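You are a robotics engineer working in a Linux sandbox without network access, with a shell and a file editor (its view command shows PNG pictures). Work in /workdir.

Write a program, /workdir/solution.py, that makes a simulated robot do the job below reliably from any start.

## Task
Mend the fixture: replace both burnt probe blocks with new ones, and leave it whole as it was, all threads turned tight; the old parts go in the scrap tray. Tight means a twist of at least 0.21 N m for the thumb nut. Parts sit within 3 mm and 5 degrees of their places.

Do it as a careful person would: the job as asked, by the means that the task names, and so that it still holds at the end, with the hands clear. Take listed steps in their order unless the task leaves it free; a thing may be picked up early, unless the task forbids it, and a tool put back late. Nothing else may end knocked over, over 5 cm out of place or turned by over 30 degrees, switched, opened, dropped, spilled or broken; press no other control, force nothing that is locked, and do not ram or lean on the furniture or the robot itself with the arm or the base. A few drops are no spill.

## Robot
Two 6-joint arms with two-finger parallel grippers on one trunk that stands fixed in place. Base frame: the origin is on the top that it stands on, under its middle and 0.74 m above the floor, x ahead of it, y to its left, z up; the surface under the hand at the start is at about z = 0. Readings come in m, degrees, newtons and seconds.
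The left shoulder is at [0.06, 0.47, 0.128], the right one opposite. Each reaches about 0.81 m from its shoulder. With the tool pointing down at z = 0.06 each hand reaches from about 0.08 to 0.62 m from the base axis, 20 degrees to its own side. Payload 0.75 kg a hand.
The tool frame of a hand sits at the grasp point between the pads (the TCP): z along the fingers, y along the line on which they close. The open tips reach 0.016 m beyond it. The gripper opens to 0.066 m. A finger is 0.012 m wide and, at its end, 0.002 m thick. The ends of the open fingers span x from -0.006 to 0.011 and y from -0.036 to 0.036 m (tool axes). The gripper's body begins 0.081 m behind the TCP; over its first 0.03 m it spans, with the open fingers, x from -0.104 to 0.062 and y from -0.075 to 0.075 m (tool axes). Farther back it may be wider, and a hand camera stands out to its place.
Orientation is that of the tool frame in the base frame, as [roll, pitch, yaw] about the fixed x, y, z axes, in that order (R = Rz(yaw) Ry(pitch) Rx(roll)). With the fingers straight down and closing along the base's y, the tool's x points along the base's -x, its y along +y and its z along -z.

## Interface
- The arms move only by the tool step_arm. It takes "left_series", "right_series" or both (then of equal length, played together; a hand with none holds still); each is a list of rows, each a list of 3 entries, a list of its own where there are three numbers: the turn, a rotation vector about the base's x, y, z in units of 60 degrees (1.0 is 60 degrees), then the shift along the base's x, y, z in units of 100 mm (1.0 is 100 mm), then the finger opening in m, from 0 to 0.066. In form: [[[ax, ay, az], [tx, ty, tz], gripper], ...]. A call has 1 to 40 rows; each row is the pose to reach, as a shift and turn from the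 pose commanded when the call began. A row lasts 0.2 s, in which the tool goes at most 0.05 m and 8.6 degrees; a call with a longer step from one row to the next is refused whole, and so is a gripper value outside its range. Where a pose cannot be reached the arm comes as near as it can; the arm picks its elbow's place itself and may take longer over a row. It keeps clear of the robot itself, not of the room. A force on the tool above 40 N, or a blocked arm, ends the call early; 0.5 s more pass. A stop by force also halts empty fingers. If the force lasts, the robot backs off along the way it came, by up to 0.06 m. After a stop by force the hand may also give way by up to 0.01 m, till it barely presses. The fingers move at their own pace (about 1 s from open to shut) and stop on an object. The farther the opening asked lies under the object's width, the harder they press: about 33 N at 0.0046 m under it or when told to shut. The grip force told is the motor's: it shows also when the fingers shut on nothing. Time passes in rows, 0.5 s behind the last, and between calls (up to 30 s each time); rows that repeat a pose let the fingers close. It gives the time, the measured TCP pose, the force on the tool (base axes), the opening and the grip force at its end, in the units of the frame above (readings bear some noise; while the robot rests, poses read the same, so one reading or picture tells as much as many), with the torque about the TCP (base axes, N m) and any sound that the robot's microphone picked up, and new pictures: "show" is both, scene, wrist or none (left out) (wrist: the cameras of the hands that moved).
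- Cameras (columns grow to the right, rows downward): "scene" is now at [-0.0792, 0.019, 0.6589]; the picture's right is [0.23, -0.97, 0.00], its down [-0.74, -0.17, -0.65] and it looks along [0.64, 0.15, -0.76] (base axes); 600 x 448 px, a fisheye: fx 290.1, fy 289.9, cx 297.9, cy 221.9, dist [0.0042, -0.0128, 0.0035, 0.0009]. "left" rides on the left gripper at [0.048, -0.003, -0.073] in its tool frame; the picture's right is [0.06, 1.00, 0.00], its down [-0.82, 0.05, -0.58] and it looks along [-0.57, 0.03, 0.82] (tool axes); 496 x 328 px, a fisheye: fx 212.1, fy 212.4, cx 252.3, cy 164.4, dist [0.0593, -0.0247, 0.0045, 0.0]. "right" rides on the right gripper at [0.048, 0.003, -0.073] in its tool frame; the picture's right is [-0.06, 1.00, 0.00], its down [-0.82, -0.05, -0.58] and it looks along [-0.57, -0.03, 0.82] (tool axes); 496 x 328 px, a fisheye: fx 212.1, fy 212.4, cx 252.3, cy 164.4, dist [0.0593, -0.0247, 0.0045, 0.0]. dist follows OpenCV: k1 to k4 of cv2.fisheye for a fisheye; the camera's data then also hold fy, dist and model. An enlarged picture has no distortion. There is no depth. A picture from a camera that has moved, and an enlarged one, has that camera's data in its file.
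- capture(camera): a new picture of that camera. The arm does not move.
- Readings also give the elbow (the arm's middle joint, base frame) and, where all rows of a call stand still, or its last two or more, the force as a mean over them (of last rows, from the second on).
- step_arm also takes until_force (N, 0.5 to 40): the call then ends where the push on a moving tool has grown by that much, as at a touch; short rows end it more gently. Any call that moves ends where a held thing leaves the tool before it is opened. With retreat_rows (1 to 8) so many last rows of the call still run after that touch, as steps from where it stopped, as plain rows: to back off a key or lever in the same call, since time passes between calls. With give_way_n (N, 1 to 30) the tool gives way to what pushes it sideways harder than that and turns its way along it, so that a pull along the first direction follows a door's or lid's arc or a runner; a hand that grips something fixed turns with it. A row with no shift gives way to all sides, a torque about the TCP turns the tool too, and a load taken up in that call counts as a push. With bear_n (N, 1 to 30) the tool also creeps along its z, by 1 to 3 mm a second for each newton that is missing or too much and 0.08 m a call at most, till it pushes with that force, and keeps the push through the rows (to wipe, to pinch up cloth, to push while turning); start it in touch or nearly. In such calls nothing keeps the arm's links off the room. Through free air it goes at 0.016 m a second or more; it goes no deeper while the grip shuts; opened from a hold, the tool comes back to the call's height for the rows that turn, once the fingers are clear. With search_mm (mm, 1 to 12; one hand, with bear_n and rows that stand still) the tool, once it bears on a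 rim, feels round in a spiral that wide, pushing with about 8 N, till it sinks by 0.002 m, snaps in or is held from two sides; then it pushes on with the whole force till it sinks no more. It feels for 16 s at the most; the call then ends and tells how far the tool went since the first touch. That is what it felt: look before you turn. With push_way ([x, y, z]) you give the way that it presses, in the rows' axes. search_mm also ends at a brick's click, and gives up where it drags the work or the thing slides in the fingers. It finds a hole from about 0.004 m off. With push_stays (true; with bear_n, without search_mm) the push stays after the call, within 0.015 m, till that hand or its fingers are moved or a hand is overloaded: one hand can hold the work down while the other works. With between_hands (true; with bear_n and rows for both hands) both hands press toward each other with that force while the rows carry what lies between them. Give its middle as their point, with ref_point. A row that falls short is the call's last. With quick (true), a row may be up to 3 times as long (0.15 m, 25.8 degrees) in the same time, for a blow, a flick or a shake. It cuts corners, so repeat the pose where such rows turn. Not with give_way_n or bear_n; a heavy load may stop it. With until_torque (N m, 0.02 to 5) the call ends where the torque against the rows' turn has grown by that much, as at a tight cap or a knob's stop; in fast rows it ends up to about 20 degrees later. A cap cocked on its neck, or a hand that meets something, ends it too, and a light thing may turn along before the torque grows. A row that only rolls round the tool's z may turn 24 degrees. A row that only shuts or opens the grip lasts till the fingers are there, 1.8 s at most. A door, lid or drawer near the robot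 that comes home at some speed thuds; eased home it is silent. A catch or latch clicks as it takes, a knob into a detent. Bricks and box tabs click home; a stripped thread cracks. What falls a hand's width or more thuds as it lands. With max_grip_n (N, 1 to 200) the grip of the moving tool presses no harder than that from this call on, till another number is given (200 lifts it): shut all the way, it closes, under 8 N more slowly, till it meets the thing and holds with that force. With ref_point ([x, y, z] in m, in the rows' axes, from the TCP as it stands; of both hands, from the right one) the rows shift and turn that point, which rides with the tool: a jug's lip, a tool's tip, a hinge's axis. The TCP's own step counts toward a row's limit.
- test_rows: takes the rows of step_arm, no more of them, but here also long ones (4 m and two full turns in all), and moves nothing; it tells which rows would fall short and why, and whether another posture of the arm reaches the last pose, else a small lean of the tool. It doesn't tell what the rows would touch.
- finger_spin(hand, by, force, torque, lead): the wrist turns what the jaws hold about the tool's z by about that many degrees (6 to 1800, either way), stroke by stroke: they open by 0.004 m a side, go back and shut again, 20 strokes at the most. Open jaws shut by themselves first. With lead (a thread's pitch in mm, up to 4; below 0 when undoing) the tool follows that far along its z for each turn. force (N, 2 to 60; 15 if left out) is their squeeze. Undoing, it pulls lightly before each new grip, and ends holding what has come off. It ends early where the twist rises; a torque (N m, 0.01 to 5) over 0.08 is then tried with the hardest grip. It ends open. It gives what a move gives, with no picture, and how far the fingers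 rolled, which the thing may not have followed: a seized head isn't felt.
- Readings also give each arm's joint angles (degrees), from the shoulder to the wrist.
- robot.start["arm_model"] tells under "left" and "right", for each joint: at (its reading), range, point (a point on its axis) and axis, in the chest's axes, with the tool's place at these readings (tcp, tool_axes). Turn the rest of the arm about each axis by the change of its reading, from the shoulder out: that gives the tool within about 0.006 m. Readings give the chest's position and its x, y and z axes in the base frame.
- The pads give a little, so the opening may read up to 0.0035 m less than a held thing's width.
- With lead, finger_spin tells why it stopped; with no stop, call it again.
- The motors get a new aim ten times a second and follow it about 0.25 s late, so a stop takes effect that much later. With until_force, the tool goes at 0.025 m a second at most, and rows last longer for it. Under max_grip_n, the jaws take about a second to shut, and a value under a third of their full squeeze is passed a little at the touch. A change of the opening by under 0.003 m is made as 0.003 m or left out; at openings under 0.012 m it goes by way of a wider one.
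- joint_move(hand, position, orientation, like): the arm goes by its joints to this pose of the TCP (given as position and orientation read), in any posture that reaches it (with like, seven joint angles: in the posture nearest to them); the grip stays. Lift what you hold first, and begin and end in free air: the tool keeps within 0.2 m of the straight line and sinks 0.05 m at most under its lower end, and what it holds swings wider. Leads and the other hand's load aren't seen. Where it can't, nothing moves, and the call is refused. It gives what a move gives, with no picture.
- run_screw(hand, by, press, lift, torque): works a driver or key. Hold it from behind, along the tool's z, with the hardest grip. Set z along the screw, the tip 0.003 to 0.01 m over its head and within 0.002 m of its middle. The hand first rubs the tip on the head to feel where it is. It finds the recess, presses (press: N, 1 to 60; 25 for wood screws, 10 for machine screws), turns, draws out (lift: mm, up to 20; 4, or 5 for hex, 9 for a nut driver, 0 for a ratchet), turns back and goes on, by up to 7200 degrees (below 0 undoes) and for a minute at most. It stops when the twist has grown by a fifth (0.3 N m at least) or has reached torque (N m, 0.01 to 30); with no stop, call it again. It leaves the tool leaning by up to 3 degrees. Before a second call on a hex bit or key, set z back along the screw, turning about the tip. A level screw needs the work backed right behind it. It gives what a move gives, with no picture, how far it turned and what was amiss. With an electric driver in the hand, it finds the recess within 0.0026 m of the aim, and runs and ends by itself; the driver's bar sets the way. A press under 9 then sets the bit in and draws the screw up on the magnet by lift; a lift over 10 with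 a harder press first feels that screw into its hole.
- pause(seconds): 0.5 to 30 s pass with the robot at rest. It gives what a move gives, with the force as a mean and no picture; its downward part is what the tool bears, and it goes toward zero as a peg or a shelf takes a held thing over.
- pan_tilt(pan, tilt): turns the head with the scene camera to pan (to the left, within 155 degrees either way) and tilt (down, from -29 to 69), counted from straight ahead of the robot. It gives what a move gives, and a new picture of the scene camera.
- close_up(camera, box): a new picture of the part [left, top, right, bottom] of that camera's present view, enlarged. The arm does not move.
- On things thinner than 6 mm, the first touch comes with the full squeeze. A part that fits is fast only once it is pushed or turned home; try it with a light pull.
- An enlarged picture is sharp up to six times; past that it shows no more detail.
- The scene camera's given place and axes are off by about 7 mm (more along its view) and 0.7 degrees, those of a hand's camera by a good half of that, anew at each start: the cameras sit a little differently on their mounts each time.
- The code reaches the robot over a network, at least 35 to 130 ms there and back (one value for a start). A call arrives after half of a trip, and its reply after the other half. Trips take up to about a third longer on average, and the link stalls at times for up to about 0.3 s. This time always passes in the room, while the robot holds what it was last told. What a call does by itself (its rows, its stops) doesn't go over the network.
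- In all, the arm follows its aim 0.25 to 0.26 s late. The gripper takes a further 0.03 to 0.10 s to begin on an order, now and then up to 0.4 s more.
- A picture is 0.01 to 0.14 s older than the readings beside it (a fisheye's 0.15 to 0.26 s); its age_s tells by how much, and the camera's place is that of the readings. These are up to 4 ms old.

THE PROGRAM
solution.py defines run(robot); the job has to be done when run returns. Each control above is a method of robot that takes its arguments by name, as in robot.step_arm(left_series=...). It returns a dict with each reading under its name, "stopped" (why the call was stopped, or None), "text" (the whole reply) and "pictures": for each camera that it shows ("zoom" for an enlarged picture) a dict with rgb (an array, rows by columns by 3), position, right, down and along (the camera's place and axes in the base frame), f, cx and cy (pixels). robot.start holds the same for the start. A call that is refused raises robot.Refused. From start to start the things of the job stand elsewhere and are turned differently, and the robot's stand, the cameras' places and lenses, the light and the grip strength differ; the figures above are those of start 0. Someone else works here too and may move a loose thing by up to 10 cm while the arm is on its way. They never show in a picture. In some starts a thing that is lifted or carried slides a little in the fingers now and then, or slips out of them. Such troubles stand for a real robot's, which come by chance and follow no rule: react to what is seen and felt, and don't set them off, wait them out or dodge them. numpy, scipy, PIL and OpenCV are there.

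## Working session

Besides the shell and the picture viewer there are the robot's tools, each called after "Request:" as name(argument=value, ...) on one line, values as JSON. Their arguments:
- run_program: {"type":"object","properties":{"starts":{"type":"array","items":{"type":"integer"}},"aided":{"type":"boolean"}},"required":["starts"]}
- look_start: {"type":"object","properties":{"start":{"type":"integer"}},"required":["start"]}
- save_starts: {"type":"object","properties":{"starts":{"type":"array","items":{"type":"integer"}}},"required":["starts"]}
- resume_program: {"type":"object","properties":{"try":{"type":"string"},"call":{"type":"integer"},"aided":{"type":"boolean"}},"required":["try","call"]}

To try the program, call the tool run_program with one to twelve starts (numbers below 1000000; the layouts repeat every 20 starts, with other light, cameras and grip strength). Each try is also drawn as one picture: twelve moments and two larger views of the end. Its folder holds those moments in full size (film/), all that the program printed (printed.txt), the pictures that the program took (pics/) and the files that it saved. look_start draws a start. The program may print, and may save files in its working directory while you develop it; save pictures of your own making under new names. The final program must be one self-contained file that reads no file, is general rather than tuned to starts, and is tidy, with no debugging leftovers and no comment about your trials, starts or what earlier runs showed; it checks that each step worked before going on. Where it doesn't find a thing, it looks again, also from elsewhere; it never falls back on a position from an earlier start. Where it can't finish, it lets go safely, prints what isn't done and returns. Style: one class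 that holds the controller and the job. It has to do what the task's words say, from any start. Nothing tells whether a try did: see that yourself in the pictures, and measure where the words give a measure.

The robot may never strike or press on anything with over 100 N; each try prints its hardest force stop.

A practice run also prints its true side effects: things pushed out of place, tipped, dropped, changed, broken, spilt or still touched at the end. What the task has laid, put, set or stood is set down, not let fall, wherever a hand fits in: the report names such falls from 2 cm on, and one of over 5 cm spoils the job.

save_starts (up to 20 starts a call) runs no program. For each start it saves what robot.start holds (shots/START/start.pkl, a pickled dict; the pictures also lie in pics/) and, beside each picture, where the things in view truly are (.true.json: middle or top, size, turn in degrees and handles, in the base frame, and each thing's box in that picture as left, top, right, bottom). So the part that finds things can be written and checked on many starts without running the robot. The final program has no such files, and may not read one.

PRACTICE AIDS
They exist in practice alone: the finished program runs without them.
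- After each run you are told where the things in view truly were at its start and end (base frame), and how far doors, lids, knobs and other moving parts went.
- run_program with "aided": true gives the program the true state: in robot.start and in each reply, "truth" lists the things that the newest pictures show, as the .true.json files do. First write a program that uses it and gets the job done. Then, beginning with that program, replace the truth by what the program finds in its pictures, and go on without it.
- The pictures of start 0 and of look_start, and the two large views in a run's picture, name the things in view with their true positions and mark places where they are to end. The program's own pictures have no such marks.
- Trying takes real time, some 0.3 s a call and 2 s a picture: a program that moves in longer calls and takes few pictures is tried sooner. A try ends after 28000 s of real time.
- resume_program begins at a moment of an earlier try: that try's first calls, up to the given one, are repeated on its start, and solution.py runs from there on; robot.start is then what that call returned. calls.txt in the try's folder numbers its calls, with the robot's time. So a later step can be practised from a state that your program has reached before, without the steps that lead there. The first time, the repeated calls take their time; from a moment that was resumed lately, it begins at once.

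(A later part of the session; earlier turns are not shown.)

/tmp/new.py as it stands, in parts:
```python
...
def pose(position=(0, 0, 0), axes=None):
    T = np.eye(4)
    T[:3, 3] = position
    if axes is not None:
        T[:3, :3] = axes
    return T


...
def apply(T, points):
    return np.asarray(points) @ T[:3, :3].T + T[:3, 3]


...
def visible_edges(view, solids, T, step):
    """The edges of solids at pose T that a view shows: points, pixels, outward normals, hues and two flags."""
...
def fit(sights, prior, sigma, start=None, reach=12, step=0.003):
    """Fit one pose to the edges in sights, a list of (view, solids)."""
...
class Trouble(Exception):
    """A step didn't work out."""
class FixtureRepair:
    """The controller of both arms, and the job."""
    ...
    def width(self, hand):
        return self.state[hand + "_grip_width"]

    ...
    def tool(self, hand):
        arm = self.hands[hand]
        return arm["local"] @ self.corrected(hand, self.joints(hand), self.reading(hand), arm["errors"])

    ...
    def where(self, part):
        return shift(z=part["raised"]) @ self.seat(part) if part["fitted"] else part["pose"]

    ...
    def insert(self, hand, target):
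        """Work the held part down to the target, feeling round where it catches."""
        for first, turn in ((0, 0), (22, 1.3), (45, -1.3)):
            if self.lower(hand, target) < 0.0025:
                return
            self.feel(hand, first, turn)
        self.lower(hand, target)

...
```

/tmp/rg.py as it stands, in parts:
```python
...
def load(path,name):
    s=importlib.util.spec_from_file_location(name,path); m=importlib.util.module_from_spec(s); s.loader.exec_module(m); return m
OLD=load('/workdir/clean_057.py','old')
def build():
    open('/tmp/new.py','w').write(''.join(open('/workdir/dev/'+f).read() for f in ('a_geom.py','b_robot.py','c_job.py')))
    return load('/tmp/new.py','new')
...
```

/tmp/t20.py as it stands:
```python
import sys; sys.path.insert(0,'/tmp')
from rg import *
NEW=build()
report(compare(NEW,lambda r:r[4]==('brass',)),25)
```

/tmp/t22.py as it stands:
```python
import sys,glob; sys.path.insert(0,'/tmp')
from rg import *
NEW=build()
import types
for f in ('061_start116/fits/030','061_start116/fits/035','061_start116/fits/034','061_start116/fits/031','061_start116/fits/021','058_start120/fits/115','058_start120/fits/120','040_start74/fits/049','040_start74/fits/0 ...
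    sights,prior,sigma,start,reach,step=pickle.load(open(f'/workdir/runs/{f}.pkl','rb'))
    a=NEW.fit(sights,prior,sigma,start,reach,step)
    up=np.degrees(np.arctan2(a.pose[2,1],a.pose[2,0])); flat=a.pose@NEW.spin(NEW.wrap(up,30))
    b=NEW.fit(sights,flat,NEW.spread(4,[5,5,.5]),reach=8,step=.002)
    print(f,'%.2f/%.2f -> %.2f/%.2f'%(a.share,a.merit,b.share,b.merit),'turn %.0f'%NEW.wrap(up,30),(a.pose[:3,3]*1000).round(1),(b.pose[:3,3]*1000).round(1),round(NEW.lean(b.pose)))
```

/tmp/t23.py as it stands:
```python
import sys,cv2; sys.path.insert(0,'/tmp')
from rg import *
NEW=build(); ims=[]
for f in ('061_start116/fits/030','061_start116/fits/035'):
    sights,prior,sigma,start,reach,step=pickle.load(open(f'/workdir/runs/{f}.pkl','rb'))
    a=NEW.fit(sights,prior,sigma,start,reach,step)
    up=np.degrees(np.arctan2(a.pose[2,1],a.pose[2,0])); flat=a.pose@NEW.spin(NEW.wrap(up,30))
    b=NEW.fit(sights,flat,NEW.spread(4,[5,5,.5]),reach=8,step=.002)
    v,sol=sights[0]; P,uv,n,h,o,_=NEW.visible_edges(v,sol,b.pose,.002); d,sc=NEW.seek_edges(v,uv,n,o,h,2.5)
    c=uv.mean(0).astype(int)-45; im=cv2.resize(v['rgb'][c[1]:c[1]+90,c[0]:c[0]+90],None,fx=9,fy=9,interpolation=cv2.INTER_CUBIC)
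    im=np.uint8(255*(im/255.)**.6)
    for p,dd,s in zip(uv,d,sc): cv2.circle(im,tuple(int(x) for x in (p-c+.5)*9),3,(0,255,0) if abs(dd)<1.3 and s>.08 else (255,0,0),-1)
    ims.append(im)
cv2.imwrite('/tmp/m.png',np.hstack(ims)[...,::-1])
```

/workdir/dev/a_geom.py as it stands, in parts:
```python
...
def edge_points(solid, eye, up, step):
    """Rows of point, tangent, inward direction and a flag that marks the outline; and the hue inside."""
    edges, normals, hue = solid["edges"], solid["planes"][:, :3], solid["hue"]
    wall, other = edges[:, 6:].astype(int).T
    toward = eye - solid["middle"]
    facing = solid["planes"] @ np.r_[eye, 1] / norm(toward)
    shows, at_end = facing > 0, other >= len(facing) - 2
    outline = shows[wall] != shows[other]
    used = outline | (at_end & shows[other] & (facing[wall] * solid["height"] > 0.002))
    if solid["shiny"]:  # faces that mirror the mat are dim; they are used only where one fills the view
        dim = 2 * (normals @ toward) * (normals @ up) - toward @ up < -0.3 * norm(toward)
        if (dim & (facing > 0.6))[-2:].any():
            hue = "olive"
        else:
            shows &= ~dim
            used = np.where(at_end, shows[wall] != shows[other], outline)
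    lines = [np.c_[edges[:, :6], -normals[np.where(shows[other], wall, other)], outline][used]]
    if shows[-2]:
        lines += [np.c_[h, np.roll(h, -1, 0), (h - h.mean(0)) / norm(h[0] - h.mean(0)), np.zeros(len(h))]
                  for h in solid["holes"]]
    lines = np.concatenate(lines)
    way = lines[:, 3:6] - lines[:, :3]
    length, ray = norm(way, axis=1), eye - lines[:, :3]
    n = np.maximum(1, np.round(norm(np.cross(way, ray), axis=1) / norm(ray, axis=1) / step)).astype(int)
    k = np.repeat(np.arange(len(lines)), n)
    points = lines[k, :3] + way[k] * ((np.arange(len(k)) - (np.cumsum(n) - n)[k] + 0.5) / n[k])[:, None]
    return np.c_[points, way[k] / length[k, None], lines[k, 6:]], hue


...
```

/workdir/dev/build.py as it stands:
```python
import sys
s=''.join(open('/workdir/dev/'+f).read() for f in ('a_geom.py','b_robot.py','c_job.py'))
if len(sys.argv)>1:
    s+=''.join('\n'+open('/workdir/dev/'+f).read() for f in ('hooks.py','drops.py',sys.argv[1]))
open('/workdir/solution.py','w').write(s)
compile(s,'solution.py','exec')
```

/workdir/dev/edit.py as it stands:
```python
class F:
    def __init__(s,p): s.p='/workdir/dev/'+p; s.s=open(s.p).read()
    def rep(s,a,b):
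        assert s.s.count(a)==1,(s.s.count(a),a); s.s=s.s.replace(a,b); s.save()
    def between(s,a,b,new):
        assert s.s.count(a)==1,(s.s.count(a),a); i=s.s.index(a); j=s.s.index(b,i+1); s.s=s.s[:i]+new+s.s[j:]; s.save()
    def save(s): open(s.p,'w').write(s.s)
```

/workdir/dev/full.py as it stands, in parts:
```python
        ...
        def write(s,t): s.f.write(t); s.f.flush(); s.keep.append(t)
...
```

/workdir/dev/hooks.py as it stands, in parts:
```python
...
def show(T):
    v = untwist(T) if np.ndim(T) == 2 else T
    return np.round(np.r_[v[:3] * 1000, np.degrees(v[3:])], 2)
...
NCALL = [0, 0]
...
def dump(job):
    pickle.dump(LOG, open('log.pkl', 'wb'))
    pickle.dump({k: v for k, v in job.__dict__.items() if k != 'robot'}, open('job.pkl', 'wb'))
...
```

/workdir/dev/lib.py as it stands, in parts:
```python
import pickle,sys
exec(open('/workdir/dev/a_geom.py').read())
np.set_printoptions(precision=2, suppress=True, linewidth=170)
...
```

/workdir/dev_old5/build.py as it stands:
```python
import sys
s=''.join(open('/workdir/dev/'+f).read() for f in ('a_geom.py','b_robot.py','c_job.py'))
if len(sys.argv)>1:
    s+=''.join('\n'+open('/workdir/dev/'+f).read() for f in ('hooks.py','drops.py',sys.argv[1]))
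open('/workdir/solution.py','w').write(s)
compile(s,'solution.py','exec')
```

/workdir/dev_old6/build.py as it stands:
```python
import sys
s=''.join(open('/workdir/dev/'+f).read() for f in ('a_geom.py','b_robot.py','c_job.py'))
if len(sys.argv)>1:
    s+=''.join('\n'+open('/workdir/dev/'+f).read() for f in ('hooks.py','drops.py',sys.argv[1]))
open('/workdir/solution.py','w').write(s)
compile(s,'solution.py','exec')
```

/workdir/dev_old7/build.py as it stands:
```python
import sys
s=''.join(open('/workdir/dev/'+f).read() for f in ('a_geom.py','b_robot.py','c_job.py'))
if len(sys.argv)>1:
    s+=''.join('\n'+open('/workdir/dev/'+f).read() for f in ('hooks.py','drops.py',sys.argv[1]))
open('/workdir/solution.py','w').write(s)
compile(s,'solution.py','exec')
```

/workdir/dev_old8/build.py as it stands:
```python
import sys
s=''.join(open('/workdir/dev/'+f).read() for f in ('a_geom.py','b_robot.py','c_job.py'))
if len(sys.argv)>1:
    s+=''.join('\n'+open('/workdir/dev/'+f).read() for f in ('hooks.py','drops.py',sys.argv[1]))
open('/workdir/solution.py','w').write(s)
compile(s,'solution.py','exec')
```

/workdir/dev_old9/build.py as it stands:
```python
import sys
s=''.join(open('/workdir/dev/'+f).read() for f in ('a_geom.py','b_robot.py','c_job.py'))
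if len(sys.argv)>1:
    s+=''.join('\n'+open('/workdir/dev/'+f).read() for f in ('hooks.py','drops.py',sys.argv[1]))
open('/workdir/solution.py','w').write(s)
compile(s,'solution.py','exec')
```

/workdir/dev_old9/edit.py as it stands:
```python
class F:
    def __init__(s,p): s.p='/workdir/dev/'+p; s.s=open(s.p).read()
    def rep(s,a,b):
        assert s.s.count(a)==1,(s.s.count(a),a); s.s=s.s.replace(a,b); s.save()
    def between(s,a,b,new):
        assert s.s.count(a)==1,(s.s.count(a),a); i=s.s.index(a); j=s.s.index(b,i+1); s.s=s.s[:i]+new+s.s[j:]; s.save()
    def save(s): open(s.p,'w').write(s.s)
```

View /tmp/m.png

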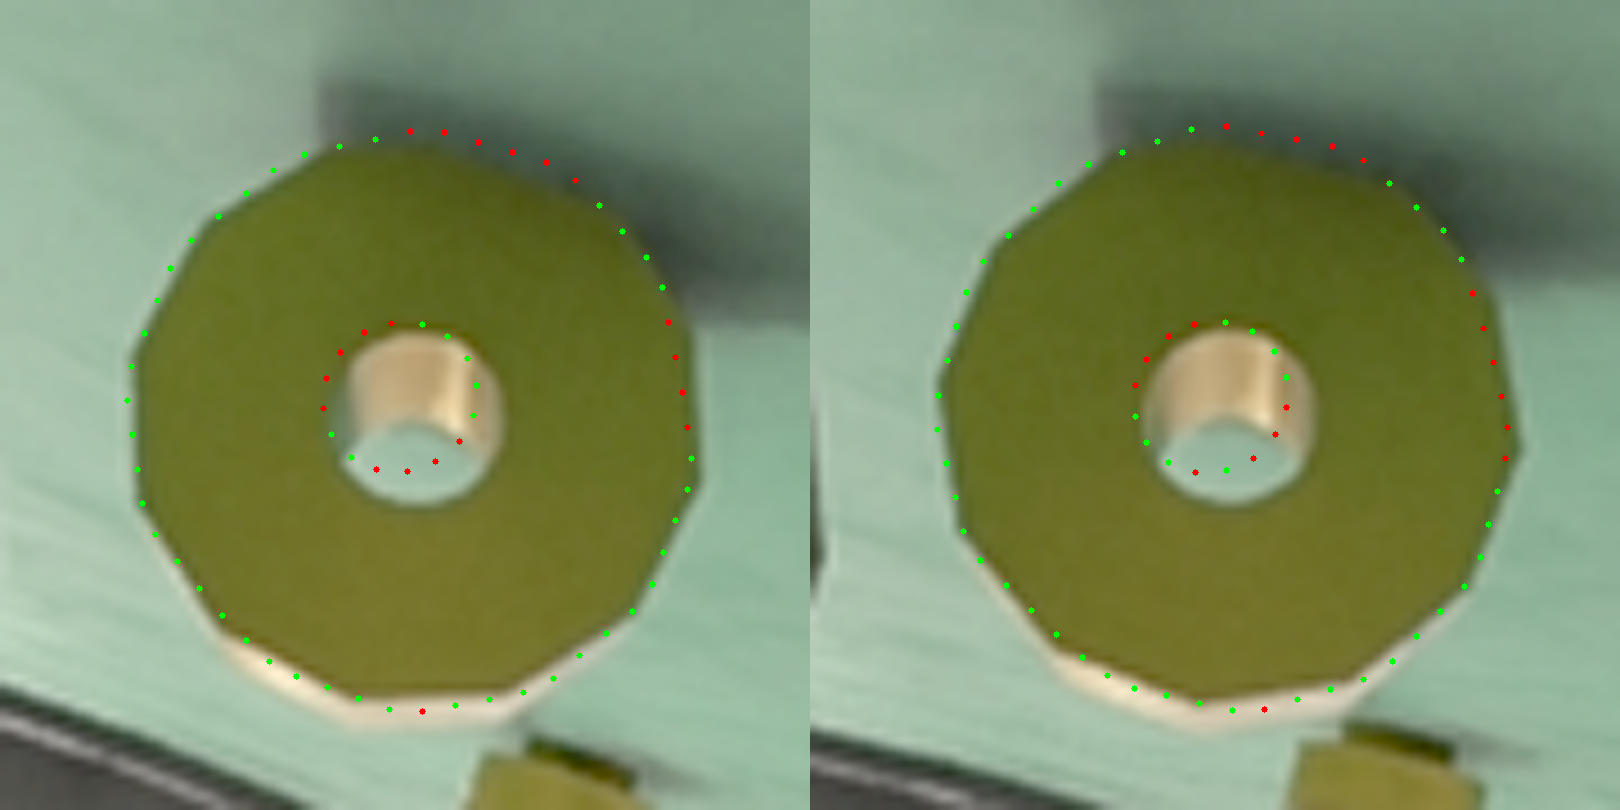

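```bash
cd /workdir/dev; python3 - <<'E'
from edit import F
f=F('a_geom.py')
f.rep('''            hue = "olive"
''','''            hue, used = "olive", at_end & shows[other]
''')
E
python3 /tmp/t22.py | head -2; python3 /tmp/t23.py
```

```text
061_start116/fits/030 0.71/0.44 -> 0.71/0.44 turn 11 [171.   81.5  14.2] [171.   81.1  13.9] 89
061_start116/fits/035 0.72/0.45 -> 0.70/0.44 turn -13 [171.9  82.   14.8] [171.7  81.3  14. ] 90
```

View /tmp/m.png

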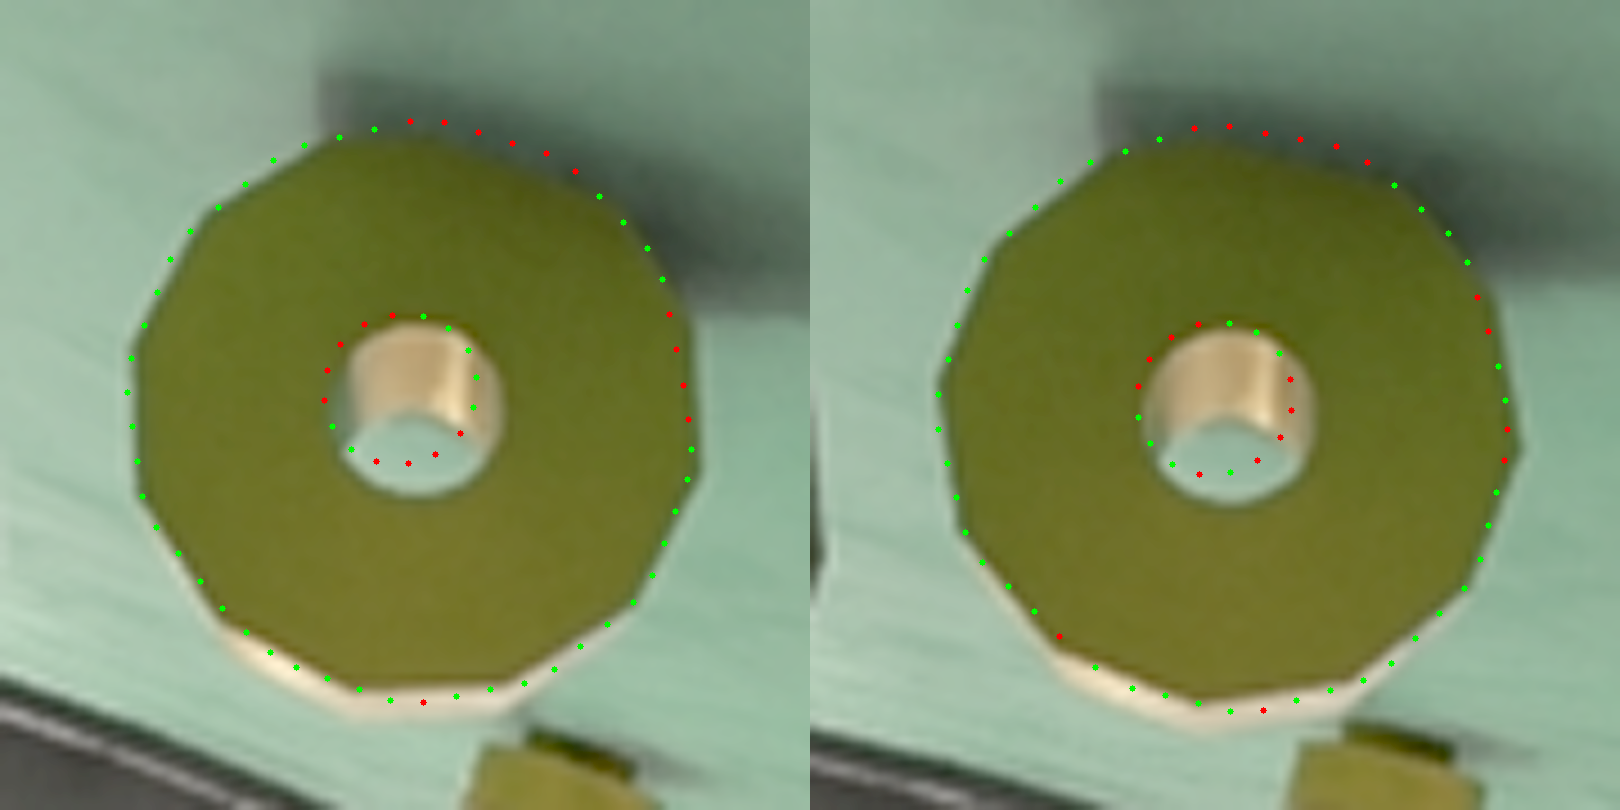

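```bash
cd /workdir; cat > /tmp/t24.py <<'E'
import sys,cv2; sys.path.insert(0,'/tmp')
from rg import *
NEW=build(); np.set_printoptions(precision=3,suppress=True)
for f in ('061_start116/fits/030','061_start116/fits/035'):
    sights,prior,sigma,start,reach,step=pickle.load(open(f'/workdir/runs/{f}.pkl','rb'))
    v,sol=sights[0]
    for name,M in (('old',OLD),('new',NEW)):
        a=M.fit(sights,prior,sigma,start,reach,step)
        eye=M.apply(np.linalg.inv(a.pose),v['camera'][:3,3])
        P,uv,n,h,o,t=M.visible_edges(v,sol,a.pose,.002)
        print(f,name,'share %.2f'%a.share,'eye',eye,'elev %.0f'%np.degrees(np.arcsin((eye-[0,0,.01])@a.pose[2,:3]/np.linalg.norm(eye-[0,0,.01]))),len(P),set(h),'z of points',np.unique(P[:,2].round(4)),'radii',np.unique(np.hypot(P[:,0],P[:,1]).round(3)))
print(sol[0]['holes'][0][:2], v['f'])
E
python3 /tmp/t24.py
```

```text
061_start116/fits/030 old share 0.56 eye [-0.006 -0.042  0.117] elev 14 36 {np.str_('brass')} z of points [0.005 0.008 0.013 0.016] radii [0.015]
061_start116/fits/030 new share 0.71 eye [-0.003 -0.041  0.121] elev 14 68 {np.str_('brass')} z of points [0.005 0.008 0.013 0.016] radii [0.004 0.015]
061_start116/fits/035 old share 0.56 eye [0.024 0.035 0.118] elev 15 36 {np.str_('brass')} z of points [0.005 0.008 0.013 0.016] radii [0.015]
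061_start116/fits/035 new share 0.72 eye [0.023 0.031 0.12 ] elev 14 68 {np.str_('brass')} z of points [0.005 0.008 0.013 0.016] radii [0.004 0.015]
[[0.004 0.002 0.016]
 [0.002 0.004 0.016]] 231.5
```

```bash
cd /workdir/dev; python3 - <<'E'
from edit import F
f=F('a_geom.py')
f.between('''        dim = 2 * (normals''','''            used = np.where(at_end''','''        mirrored = (2 * (normals @ toward) * (normals @ up) - toward @ up) / norm(toward)
        if ((mirrored < 0.15) & (facing > 0.6))[-2:].any():
            hue, used = "olive", at_end & shows[other]
        else:
            shows &= mirrored > -0.3
''')
E
grep -n "def edge_points" -A20 a_geom.py; python3 /tmp/t22.py; python3 /tmp/t23.py; python3 /tmp/t20.py | head -7
```

```text
342:def edge_points(solid, eye, up, step):
343-    """Rows of point, tangent, inward direction and a flag that marks the outline; and the hue inside."""
344-    edges, normals, hue = solid["edges"], solid["planes"][:, :3], solid["hue"]
345-    wall, other = edges[:, 6:].astype(int).T
346-    toward = eye - solid["middle"]
347-    facing = solid["planes"] @ np.r_[eye, 1] / norm(toward)
348-    shows, at_end = facing > 0, other >= len(facing) - 2
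349-    outline = shows[wall] != shows[other]
350-    used = outline | (at_end & shows[other] & (facing[wall] * solid["height"] > 0.002))
351-    if solid["shiny"]:  # faces that mirror the mat are dim; they are used only where one fills the view
352-        mirrored = (2 * (normals @ toward) * (normals @ up) - toward @ up) / norm(toward)
353-        if ((mirrored < 0.15) & (facing > 0.6))[-2:].any():
354-            hue, used = "olive", at_end & shows[other]
355-        else:
356-            shows &= mirrored > -0.3
357-            used = np.where(at_end, shows[wall] != shows[other], outline)
358-    lines = [np.c_[edges[:, :6], -normals[np.where(shows[other], wall, other)], outline][used]]
359-    if shows[-2]:
360-        lines += [np.c_[h, np.roll(h, -1, 0), (h - h.mean(0)) / norm(h[0] - h.mean(0)), np.zeros(len(h))]
361-                  for h in solid["holes"]]
362-    lines = np.concatenate(lines)
061_start116/fits/030 0.92/0.57 -> 0.94/0.58 turn 9 [171.   84.   15.5] [170.6  83.8  15.4] 90
061_start116/fits/035 0.92/0.57 -> 0.95/0.59 turn -13 [172.   84.1  15.6] [171.6  84.1  15.5] 90
061_start116/fits/034 1.00/0.53 -> 0.97/0.49 turn -12 [171.9  86.1  12.3] [171.7  85.9  12.2] 94
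061_start116/fits/031 0.79/0.41 -> 0.82/0.40 turn 11 [173.   86.9  12.1] [172.6  86.7  11.8] 93
061_start116/fits/021 0.84/0.41 -> 0.85/0.43 turn -0 [171.5  86.3  11.7] [171.3  86.3  11.4] 93
058_start120/fits/115 0.84/0.45 -> 0.84/0.41 turn -0 [ 287.  -274.7   15. ] [ 286.7 -274.9   15.8] 91
058_start120/fits/120 0.77/0.37 -> 0.77/0.37 turn -1 [ 289.1 -273.5   15.6] [ 289.  -273.6   15.8] 92
040_start74/fits/049 0.86/0.45 -> 0.84/0.43 turn 4 [187.8 -66.   13.3] [187.3 -66.1  14.1] 94
040_start74/fits/038 0.78/0.42 -> 0.76/0.37 turn -5 [185.1 -68.1  15.1] [185.7 -68.6  15. ] 91
sight_held 424 good 417 share old/new p1,p10,p50 [0.9  0.94 0.98] [0.9  0.94 0.98] shift mm p50,p99,max [0.   0.   0.19] rose over .66: 0 fell: 0
sight_loose 341 good 314 share old/new p1,p10,p50 [0.84 0.97 0.99] [0.84 0.97 0.99] shift mm p50,p99,max [0.   0.18 0.39] rose over .66: 1 fell: 0
sight_seated 216 good 209 share old/new p1,p10,p50 [0.88 0.93 0.97] [0.88 0.93 0.97] shift mm p50,p99,max [0. 0. 0.] rose over .66: 0 fell: 0
   040_start74/fits/033.pkl sight_loose 0.52 -> 0.77 shift 3.5 tilt 1.6 lean 92
   040_start74/fits/034.pkl sight_loose 0.50 -> 0.65 shift 2.9 tilt 0.3 lean 88
   036_start55/fits/033.pkl sight_loose 0.98 -> 0.96 shift 0.3 tilt 0.9 lean 59
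   036_start55/fits/032.pkl sight_loose 1.00 -> 0.98 shift 0.3 tilt 0.7 lean 58
```

View /tmp/m.png

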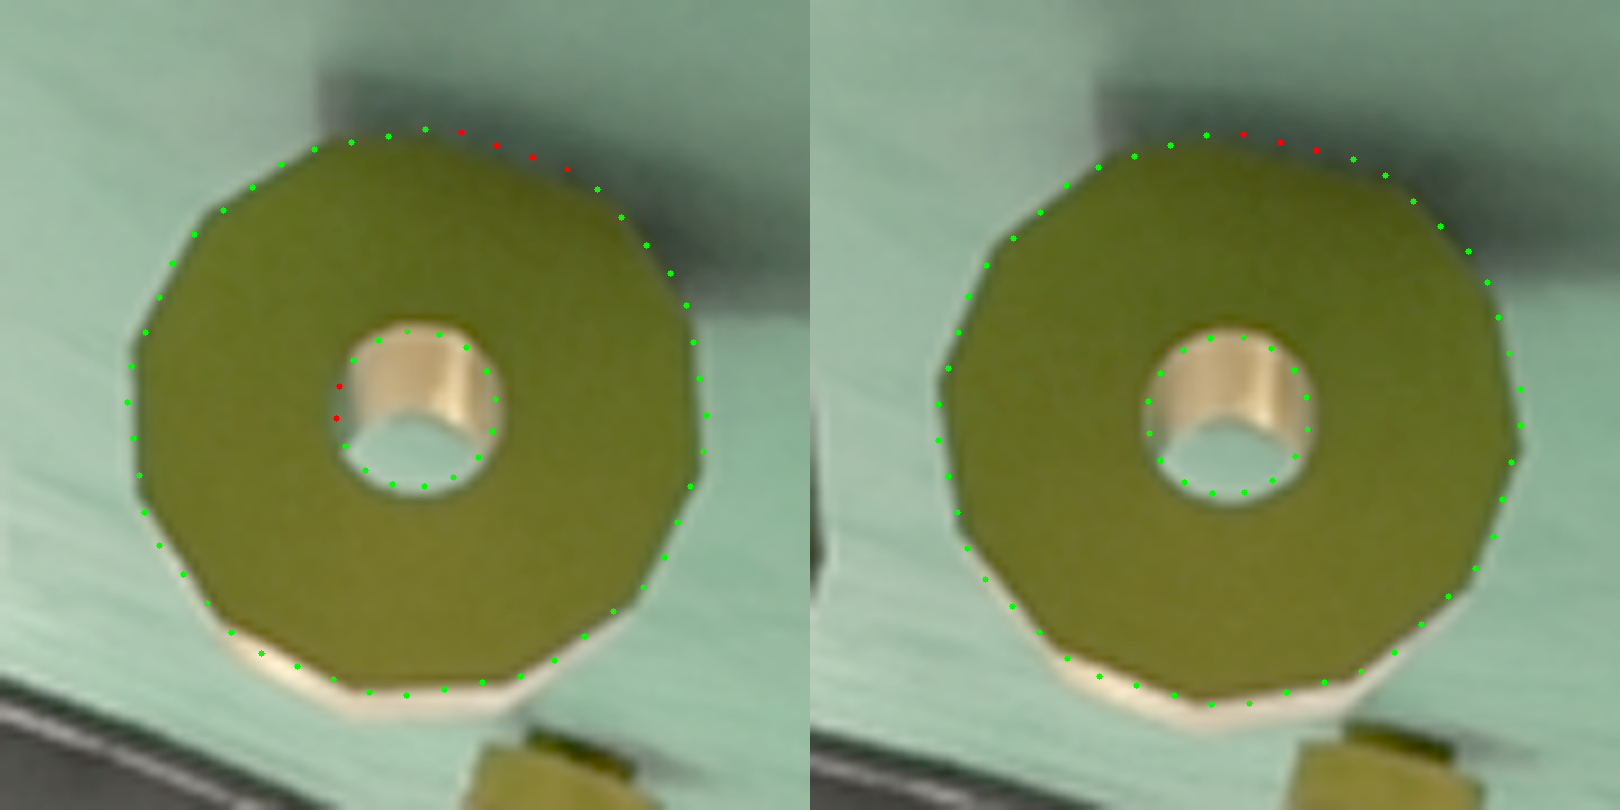

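```bash
cd /workdir; cat > dev/slip.py <<'E'
RNG=np.random.default_rng(); EVENTS=[]; STATE=dict(armed=True,left=5)
_play=FixtureRepair.play
def play(self,hand,steps,slack=0.0,**o):
    arm=self.hands[hand]; steps=np.array(steps,float)
    if arm['part'] and not o and STATE['armed'] and STATE['left'] and norm(steps[-1,:3])>0.015 and RNG.random()<0.13:
        k=RNG.integers(1,len(steps)+1)
        _play(self,hand,steps[:k],0.02)
        STATE['armed']=False; STATE['left']-=1
        T=self.tool(hand)@arm['grasp']
        EVENTS.append(f"drop {arm['part']['kind']} [{NCALL[0]}] at {show(inv(self.fixture)@T)[:3].round()}"); print('DROP',EVENTS[-1])
        arm['opening']=min(self.width(hand)+0.005,0.066)
        try: _play(self,hand,np.zeros((2,6)))
        except Trouble: pass
        raise Trouble('injected')
    return _play(self,hand,steps,slack,**o)
FixtureRepair.play=play
_attempt=FixtureRepair.attempt
def attempt(self,*a,**k):
    STATE['armed']=True; n=len(EVENTS); r=_attempt(self,*a,**k)
    if len(EVENTS)>n: EVENTS[-1]+=f' ok [{NCALL[0]}]'
    return r
FixtureRepair.attempt=attempt
def run(robot):
    import contextlib, traceback
    j=FixtureRepair(robot); f=open('log.txt','w')
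    try:
        with contextlib.redirect_stdout(f): j.run()
    except Exception: print(traceback.format_exc()[-600:])
    finally:
        f.close(); dump(j)
        L=[l.strip() for l in open('log.txt') if l.startswith(('Trouble','Giving','The fixture')) and 'injected' not in l]
        print(len(EVENTS),'drops;',len(L)-1,'other troubles;',L[-1][:70]); open('events.txt','w').write('\n'.join(EVENTS+L))
E
python3 dev/build.py slip.py
```

```text
(no output)
```

Request:
run_program(starts=[123,124,125,126,127,128,129,130,131,132])

```text
start 123: the program ran to its end; ended at 1830 s after 799 calls; force stops 0; side effects: none; picture: runs/062_start123/film.png
truly, at the start (base frame, m): probe block middle [0.219, -0.234, 0.023], turned -122.0 degrees; probe block middle [0.225, 0.0, 0.049], turned -90.0 degrees; probe block middle [0.187, -0.284, 0.023], turned -122.0 degrees; guide plate middle [0.225, 0.0, 0.053], turned -90.0 degrees; nest plate middle [0.225, 0.0, 0.063], turned -90.0 degrees; thumb nut middle [0.225, 0.07, 0.075], turned -90.0 degrees; thumb nut middle [0.225, -0.07, 0.075], turned -90.0 degrees; burnt probe block middle [0.225, 0.034, 0.049], turned -90.0 degrees; burnt probe block middle [0.225, -0.034, 0.049], turned -90.0 degrees; scrap tray inside top [0.305, 0.27, 0.004], turned -90.0 degrees; block tray middle [0.203, -0.259, 0.008], turned -122.0 degrees; leaflet middle [0.515, -0.091, 0.133], turned -100.0 degrees; scrap tray middle [0.305, 0.27, 0.013], turned -90.0 degrees
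truly, at the end (base frame, m): probe block middle [0.225, 0.034, 0.049], turned -90.0 degrees; probe block middle [0.225, 0.0, 0.049], turned -90.0 degrees; probe block middle [0.225, -0.034, 0.049], turned -90.0 degrees; guide plate middle [0.225, -0.001, 0.053], turned -90.0 degrees; nest plate middle [0.225, 0.0, 0.063], turned -90.0 degrees; thumb nut middle [0.225, 0.07, 0.075], turned -144.0 degrees; thumb nut middle [0.225, -0.07, 0.075], turned 161.0 degrees; burnt probe block middle [0.306, 0.236, 0.023], turned -178.0 degrees; burnt probe block middle [0.303, 0.302, 0.023], turned -90.0 degrees; scrap tray inside top [0.305, 0.27, 0.004], turned -90.0 degrees; scrap tray middle [0.305, 0.27, 0.013], turned -90.0 degrees; block tray middle [0.203, -0.259, 0.008], turned -122.0 degrees
5 drops; 3 other troubles; The fixture is mended.

start 124: the program ran to its end; ended at 2539 s after 726 calls; force stops 0; side effects: none; picture: runs/062_start124/film.png
truly, at the start (base frame, m): probe block middle [0.386, -0.211, 0.023], turned -93.0 degrees; probe block middle [0.325, 0.0, 0.049], turned -90.0 degrees; probe block middle [0.383, -0.271, 0.023], turned -93.0 degrees; guide plate middle [0.325, 0.0, 0.053], turned -90.0 degrees; nest plate middle [0.325, 0.0, 0.063], turned -90.0 degrees; thumb nut middle [0.325, 0.07, 0.075], turned -90.0 degrees; thumb nut middle [0.325, -0.07, 0.075], turned -90.0 degrees; burnt probe block middle [0.325, 0.034, 0.049], turned -90.0 degrees; burnt probe block middle [0.325, -0.034, 0.049], turned -90.0 degrees; scrap tray inside top [0.405, 0.27, 0.004], turned -90.0 degrees; block tray middle [0.384, -0.241, 0.008], turned -93.0 degrees; scrap tray middle [0.405, 0.27, 0.013], turned -90.0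 degrees; leaflet middle [0.61, -0.016, 0.133], turned -81.0 degrees
truly, at the end (base frame, m): probe block middle [0.323, -0.034, 0.055], turned -113.0 degrees; probe block middle [0.325, 0.0, 0.049], turned -90.0 degrees; probe block middle [0.325, 0.034, 0.049], turned -90.0 degrees; guide plate middle [0.287, -0.238, 0.004], turned -90.0 degrees; nest plate middle [0.201, -0.159, 0.006], turned -90.0 degrees; thumb nut middle [0.285, 0.185, 0.008], turned -168.0 degrees; thumb nut middle [0.2, 0.106, 0.008], turned -105.0 degrees; burnt probe block middle [0.406, 0.242, 0.023], turned -90.0 degrees; burnt probe block middle [0.402, 0.315, 0.023], turned -69.0 degrees; scrap tray inside top [0.405, 0.27, 0.004], turned -90.0 degrees; block tray middle [0.384, -0.241, 0.008], turned -93.0 degrees; scrap tray middle [0.405, 0.27, 0.013], turned -90.0 degrees
5 drops; 8 other troubles; Giving up: a step failed 8 times. Not done: fit the new blocks; put th

start 125: the program ran to its end; ended at 1731 s after 713 calls; force stops 0; side effects: pf burnt was dropped, not set down; picture: runs/062_start125/film.png
truly, at the start (base frame, m): probe block middle [0.229, -0.28, 0.023], turned -76.0 degrees; probe block middle [0.175, -0.05, 0.049], turned -90.0 degrees; probe block middle [0.243, -0.339, 0.023], turned -76.0 degrees; guide plate middle [0.175, -0.05, 0.053], turned -90.0 degrees; nest plate middle [0.175, -0.05, 0.063], turned -90.0 degrees; thumb nut middle [0.175, 0.02, 0.075], turned -90.0 degrees; thumb nut middle [0.175, -0.12, 0.075], turned -90.0 degrees; burnt probe block middle [0.175, -0.016, 0.049], turned -90.0 degrees; burnt probe block middle [0.175, -0.084, 0.049], turned -90.0 degrees; scrap tray inside top [0.255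, 0.22, 0.004], turned -90.0 degrees; block tray middle [0.236, -0.31, 0.008], turned -76.0 degrees; leaflet middle [0.496, -0.129, 0.133], turned -89.0 degrees; scrap tray middle [0.255, 0.22, 0.013], turned -90.0 degrees
truly, at the end (base frame, m): probe block middle [0.175, -0.084, 0.049], turned 90.0 degrees; probe block middle [0.175, -0.05, 0.049], turned -90.0 degrees; probe block middle [0.175, -0.016, 0.049], turned -90.0 degrees; guide plate middle [0.174, -0.05, 0.053], turned -90.0 degrees; nest plate middle [0.175, -0.05, 0.063], turned -90.0 degrees; thumb nut middle [0.175, 0.02, 0.075], turned 34.0 degrees; thumb nut middle [0.175, -0.12, 0.075], turned -146.0 degrees; burnt probe block middle [0.254, 0.253, 0.023], turned -89.0 degrees; burnt probe block middle [0.253, 0.17, 0.016], turned 38.0 degrees; scrap tray inside top [0.255, 0.221, 0.004], turned -90.0 degrees; block tray middle [0.236, -0.31, 0.008], turned -76.0 degrees; scrap tray middle [0.255, 0.221, 0.013], turned -90.0 degrees; leaflet middle [0.496, -0.129, 0.133], turned -89.0 degrees
5 drops; 0 other troubles; The fixture is mended.

start 126: the program ran to its end; ended at 1629 s after 710 calls; force stops 0; side effects: none; picture: runs/062_start126/film.png
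truly, at the start (base frame, m): probe block middle [0.31, -0.333, 0.023], turned -64.0 degrees; probe block middle [0.225, -0.1, 0.049], turned -90.0 degrees; probe block middle [0.336, -0.387, 0.023], turned -64.0 degrees; guide plate middle [0.225, -0.1, 0.053], turned -90.0 degrees; nest plate middle [0.225, -0.1, 0.063], turned -90.0 degrees; thumb nut middle [0.225, -0.03, 0.075], turned -90.0 degrees; thumb nut middle [0.225, -0.17, 0.075], turned -90.0 degrees; burnt probe block middle [0.225, -0.066, 0.049], turned -90.0 degrees; burnt probe block middle [0.225, -0.134, 0.049], turned -90.0 degrees; scrap tray inside top [0.305, 0.17, 0.004], turned -90.0 degrees; block tray middle [0.323, -0.36, 0.008], turned -64.0 degrees; scrap tray middle [0.305, 0.17, 0.013], turned -90.0 degrees
truly, at the end (base frame, m): probe block middle [0.225, -0.066, 0.049], turned -90.0 degrees; probe block middle [0.225, -0.1, 0.049], turned -90.0 degrees; probe block middle [0.225, -0.134, 0.049], turned -90.0 degrees; guide plate middle [0.225, -0.1, 0.053], turned -90.0 degrees; nest plate middle [0.225, -0.1, 0.063], turned -90.0 degrees; thumb nut middle [0.225, -0.03, 0.075], turned -73.0 degrees; thumb nut middle [0.225, -0.17, 0.075], turned -146.0 degrees; burnt probe block middle [0.304, 0.141, 0.023], turned -90.0 degrees; burnt probe block middle [0.303, 0.201, 0.023], turned -90.0 degrees; scrap tray inside top [0.305, 0.17, 0.004], turned -90.0 degrees; block tray middle [0.323, -0.36, 0.008], turned -64.0 degrees; scrap tray middle [0.305, 0.17, 0.013], turned -90.0 degrees
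5 drops; 0 other troubles; The fixture is mended.

start 127: the program ran to its end; ended at 1936 s after 846 calls; force stops 0; side effects: pf burnt was dropped, not set down; picture: runs/062_start127/film.png
truly, at the start (base frame, m): probe block middle [0.273, -0.329, 0.023], turned -107.0 degrees; probe block middle [0.175, -0.05, 0.049], turned -90.0 degrees; probe block middle [0.256, -0.386, 0.023], turned -107.0 degrees; guide plate middle [0.175, -0.05, 0.053], turned -90.0 degrees; nest plate middle [0.175, -0.05, 0.063], turned -90.0 degrees; thumb nut middle [0.175, 0.02, 0.075], turned -90.0 degrees; thumb nut middle [0.175, -0.12, 0.075], turned -90.0 degrees; burnt probe block middle [0.175, -0.016, 0.049], turned -90.0 degrees; burnt probe block middle [0.175, -0.084, 0.049], turned -90.0 degrees; scrap tray inside top [0.255, 0.22, 0.004], turned -90.0 degrees; block tray middle [0.264, -0.357, 0.008], turned -107.0 degrees; leaflet middle [0.504, -0.102, 0.133], turned -87.0 degrees; scrap tray middle [0.255, 0.22, 0.013], turned -90.0 degrees
truly, at the end (base frame, m): probe block middle [0.175, -0.084, 0.049], turned -90.0 degrees; probe block middle [0.175, -0.05, 0.049], turned -90.0 degrees; probe block middle [0.175, -0.016, 0.049], turned -89.0 degrees; guide plate middle [0.175, -0.05, 0.053], turned -90.0 degrees; nest plate middle [0.175, -0.05, 0.063], turned -90.0 degrees; thumb nut middle [0.175, 0.02, 0.075], turned -162.0 degrees; thumb nut middle [0.175, -0.12, 0.075], turned -148.0 degrees; burnt probe block middle [0.257, 0.254, 0.023], turned -89.0 degrees; burnt probe block middle [0.259, 0.168, 0.016], turned 138.0 degrees; scrap tray inside top [0.255, 0.22, 0.004], turned -90.0 degrees; block tray middle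 [0.264, -0.357, 0.008], turned -107.0 degrees; scrap tray middle [0.255, 0.22, 0.013], turned -90.0 degrees
4 drops; 6 other troubles; The fixture is mended.

start 128: the program ran to its end; ended at 1697 s after 754 calls; force stops 0; side effects: pf burnt was dropped, not set down; picture: runs/062_start128/film.png
truly, at the start (base frame, m): probe block middle [0.184, -0.281, 0.023], turned -126.0 degrees; probe block middle [0.149, -0.33, 0.023], turned -126.0 degrees; guide plate middle [0.225, -0.05, 0.053], turned -90.0 degrees; nest plate middle [0.225, -0.05, 0.063], turned -90.0 degrees; thumb nut middle [0.225, 0.02, 0.075], turned -90.0 degrees; thumb nut middle [0.225, -0.12, 0.075], turned -90.0 degrees; burnt probe block middle [0.225, -0.016, 0.049], turned -90.0 degrees; burnt probe block middle [0.225, -0.084, 0.049], turned -90.0 degrees; scrap tray inside top [0.305, 0.22, 0.004], turned -90.0 degrees; leaflet middle [0.504, -0.163, 0.133], turned -98.0 degrees; block tray middle [0.167, -0.305, 0.008], turned -126.0 degrees; scrap tray middle [0.305, 0.22, 0.013], turned -90.0 degrees
truly, at the end (base frame, m): probe block middle [0.225, -0.016, 0.049], turned -90.0 degrees; probe block middle [0.225, -0.05, 0.049], turned -90.0 degrees; probe block middle [0.225, -0.084, 0.049], turned -90.0 degrees; guide plate middle [0.225, -0.051, 0.053], turned -90.0 degrees; nest plate middle [0.225, -0.051, 0.063], turned -90.0 degrees; thumb nut middle [0.225, 0.02, 0.075], turned 17.0 degrees; thumb nut middle [0.225, -0.12, 0.075], turned 170.0 degrees; burnt probe block middle [0.305, 0.194, 0.023], turned -89.0 degrees; burnt probe block middle [0.327, 0.266, 0.023], turned -31.0 degrees; scrap tray inside top [0.305, 0.22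, 0.004], turned -90.0 degrees; block tray middle [0.167, -0.305, 0.008], turned -126.0 degrees; scrap tray middle [0.305, 0.22, 0.013], turned -90.0 degrees; leaflet middle [0.504, -0.163, 0.133], turned -98.0 degrees
5 drops; 0 other troubles; The fixture is mended.

start 129: the program ran to its end; ended at 742 s after 502 calls; force stops 0; side effects: none; picture: runs/062_start129/film.png
truly, at the start (base frame, m): probe block middle [0.078, -0.185, 0.023], turned -91.0 degrees; probe block middle [0.125, 0.05, 0.049], turned -90.0 degrees; probe block middle [0.077, -0.245, 0.023], turned -91.0 degrees; guide plate middle [0.125, 0.05, 0.053], turned -90.0 degrees; nest plate middle [0.125, 0.05, 0.063], turned -90.0 degrees; thumb nut middle [0.125, 0.12, 0.075], turned -90.0 degrees; thumb nut middle [0.125, -0.02, 0.075], turned -90.0 degrees; burnt probe block middle [0.125, 0.084, 0.049], turned -90.0 degrees; burnt probe block middle [0.125, 0.016, 0.049], turned -90.0 degrees; scrap tray inside top [0.205, 0.32, 0.004], turned -90.0 degrees; leaflet middle [0.431, 0.138, 0.133], turned -80.0 degrees; scrap tray middle [0.205, 0.32, 0.013], turned -90.0 degrees; block tray middle [0.078, -0.215, 0.008], turned -91.0 degrees
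truly, at the end (base frame, m): probe block middle [0.078, -0.185, 0.023], turned -91.0 degrees; probe block middle [0.125, 0.05, 0.049], turned -90.0 degrees; probe block middle [0.077, -0.245, 0.023], turned -91.0 degrees; guide plate middle [0.125, 0.05, 0.053], turned -90.0 degrees; nest plate middle [0.125, 0.05, 0.063], turned -90.0 degrees; thumb nut middle [0.053, 0.356, 0.014], turned -49.0 degrees; thumb nut middle [0.24, -0.109, 0.008], turned 175.0 degrees; burnt probe block middle [0.125, 0.084, 0.049], turned -90.0 degrees; burnt probe block middle [0.125, 0.016, 0.049], turned -90.0 degrees; scrap tray inside top [0.205, 0.32, 0.004], turned -90.0 degrees; scrap tray middle [0.205, 0.32, 0.013], turned -90.0 degrees; leaflet middle [0.431, 0.138, 0.133], turned -80.0 degrees
1 drops; 7 other troubles; Giving up: a step failed 8 times. Not done: take the nuts and plates o

start 130: the program ran to its end; ended at 1701 s after 744 calls; force stops 0; side effects: none; picture: runs/062_start130/film.png
truly, at the start (base frame, m): probe block middle [0.169, -0.248, 0.023], turned -103.0 degrees; probe block middle [0.125, 0.05, 0.049], turned -90.0 degrees; probe block middle [0.156, -0.306, 0.023], turned -103.0 degrees; guide plate middle [0.125, 0.05, 0.053], turned -90.0 degrees; nest plate middle [0.125, 0.05, 0.063], turned -90.0 degrees; thumb nut middle [0.125, 0.12, 0.075], turned -90.0 degrees; thumb nut middle [0.125, -0.02, 0.075], turned -90.0 degrees; burnt probe block middle [0.125, 0.084, 0.049], turned -90.0 degrees; burnt probe block middle [0.125, 0.016, 0.049], turned -90.0 degrees; scrap tray inside top [0.205, 0.32, 0.004], turned -90.0 degrees; leaflet middle [0.427, -0.004, 0.133], turned -80.0 degrees; block tray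 middle [0.162, -0.277, 0.008], turned -103.0 degrees; scrap tray middle [0.205, 0.32, 0.013], turned -90.0 degrees
truly, at the end (base frame, m): probe block middle [0.125, 0.016, 0.049], turned -90.0 degrees; probe block middle [0.125, 0.05, 0.049], turned -90.0 degrees; probe block middle [0.125, 0.084, 0.049], turned -91.0 degrees; guide plate middle [0.125, 0.051, 0.053], turned -90.0 degrees; nest plate middle [0.126, 0.05, 0.063], turned -90.0 degrees; thumb nut middle [0.125, 0.12, 0.075], turned 141.0 degrees; thumb nut middle [0.125, -0.02, 0.075], turned -172.0 degrees; burnt probe block middle [0.204, 0.289, 0.023], turned -30.0 degrees; burnt probe block middle [0.179, 0.311, 0.016], turned -60.0 degrees; scrap tray inside top [0.205, 0.32, 0.004], turned -90.0 degrees; scrap tray middle [0.205, 0.32, 0.013], turned -90.0 degrees; block tray middle [0.162, -0.277, 0.008], turned -103.0 degrees
5 drops; 0 other troubles; The fixture is mended.

start 131: the program ran to its end; ended at 1661 s after 717 calls; force stops 0; side effects: none; picture: runs/062_start131/film.png
truly, at the start (base frame, m): probe block middle [0.156, -0.232, 0.023], turned -61.0 degrees; probe block middle [0.225, 0.0, 0.049], turned -90.0 degrees; probe block middle [0.185, -0.284, 0.023], turned -61.0 degrees; guide plate middle [0.225, 0.0, 0.053], turned -90.0 degrees; nest plate middle [0.225, 0.0, 0.063], turned -90.0 degrees; thumb nut middle [0.225, 0.07, 0.075], turned -90.0 degrees; thumb nut middle [0.225, -0.07, 0.075], turned -90.0 degrees; burnt probe block middle [0.225, 0.034, 0.049], turned -90.0 degrees; burnt probe block middle [0.225, -0.034, 0.049], turned -90.0 degrees; scrap tray inside top [0.305, 0.27, 0.004], turned -90.0 degrees; leaflet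 middle [0.498, -0.006, 0.133], turned -91.0 degrees; block tray middle [0.171, -0.258, 0.008], turned -61.0 degrees; scrap tray middle [0.305, 0.27, 0.013], turned -90.0 degrees
truly, at the end (base frame, m): probe block middle [0.225, 0.034, 0.049], turned -90.0 degrees; probe block middle [0.225, 0.0, 0.049], turned -91.0 degrees; probe block middle [0.225, -0.034, 0.049], turned -90.0 degrees; guide plate middle [0.225, 0.001, 0.053], turned -90.0 degrees; nest plate middle [0.225, 0.0, 0.063], turned -90.0 degrees; thumb nut middle [0.225, 0.07, 0.075], turned 171.0 degrees; thumb nut middle [0.225, -0.07, 0.075], turned 150.0 degrees; burnt probe block middle [0.305, 0.243, 0.023], turned -90.0 degrees; burnt probe block middle [0.305, 0.303, 0.023], turned -90.0 degrees; scrap tray inside top [0.305, 0.27, 0.004], turned -90.0 degrees; scrap tray middle [0.305, 0.27, 0.013], turned -90.0 degrees; block tray middle [0.171, -0.258, 0.008], turned -61.0 degrees
4 drops; 1 other troubles; The fixture is mended.

start 132: the program ran to its end; ended at 1376 s after 713 calls; force stops 0; side effects: pf burnt was dropped, not set down; picture: runs/062_start132/film.png
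truly, at the start (base frame, m): probe block middle [0.334, -0.257, 0.023], turned -128.0 degrees; probe block middle [0.275, -0.05, 0.049], turned -90.0 degrees; probe block middle [0.297, -0.305, 0.023], turned -128.0 degrees; guide plate middle [0.275, -0.05, 0.053], turned -90.0 degrees; nest plate middle [0.275, -0.05, 0.063], turned -90.0 degrees; thumb nut middle [0.275, 0.02, 0.075], turned -90.0 degrees; thumb nut middle [0.275, -0.12, 0.075], turned -90.0 degrees; burnt probe block middle [0.275, -0.016, 0.049], turned -90.0 degrees; burnt probe block middle [0.275, -0.084, 0.049], turned -90.0 degrees; scrap tray inside top [0.355, 0.22, 0.004], turned -90.0 degrees; block tray middle [0.316, -0.281, 0.008], turned -128.0 degrees; scrap tray middle [0.355, 0.22, 0.013], turned -90.0 degrees; leaflet middle [0.577, -0.111, 0.133], turned -101.0 degrees
truly, at the end (base frame, m): probe block middle [0.334, -0.257, 0.023], turned -128.0 degrees; probe block middle [0.275, -0.05, 0.049], turned -90.0 degrees; probe block middle [0.297, -0.305, 0.023], turned -128.0 degrees; guide plate middle [0.403, -0.436, 0.004], turned -91.0 degrees; nest plate middle [0.064, -0.183, 0.006], turned -91.0 degrees; thumb nut middle [0.239, 0.139, 0.008], turned -169.0 degrees; thumb nut middle [0.153, -0.14, 0.008], turned -139.0 degrees; burnt probe block middle [0.374, 0.228, 0.026], turned -87.0 degrees; burnt probe block middle [0.354, 0.255, 0.023], turned 92.0 degrees; scrap tray inside top [0.355, 0.22, 0.004], turned -90.0 degrees; block tray middle [0.316, -0.281, 0.008], turned -128.0 degrees; scrap tray middle [0.355, 0.22, 0.013], turned -90.0 degrees
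3 drops; 8 other troubles; Giving up: a step failed 8 times. Not done: put the burnt blocks in th
```

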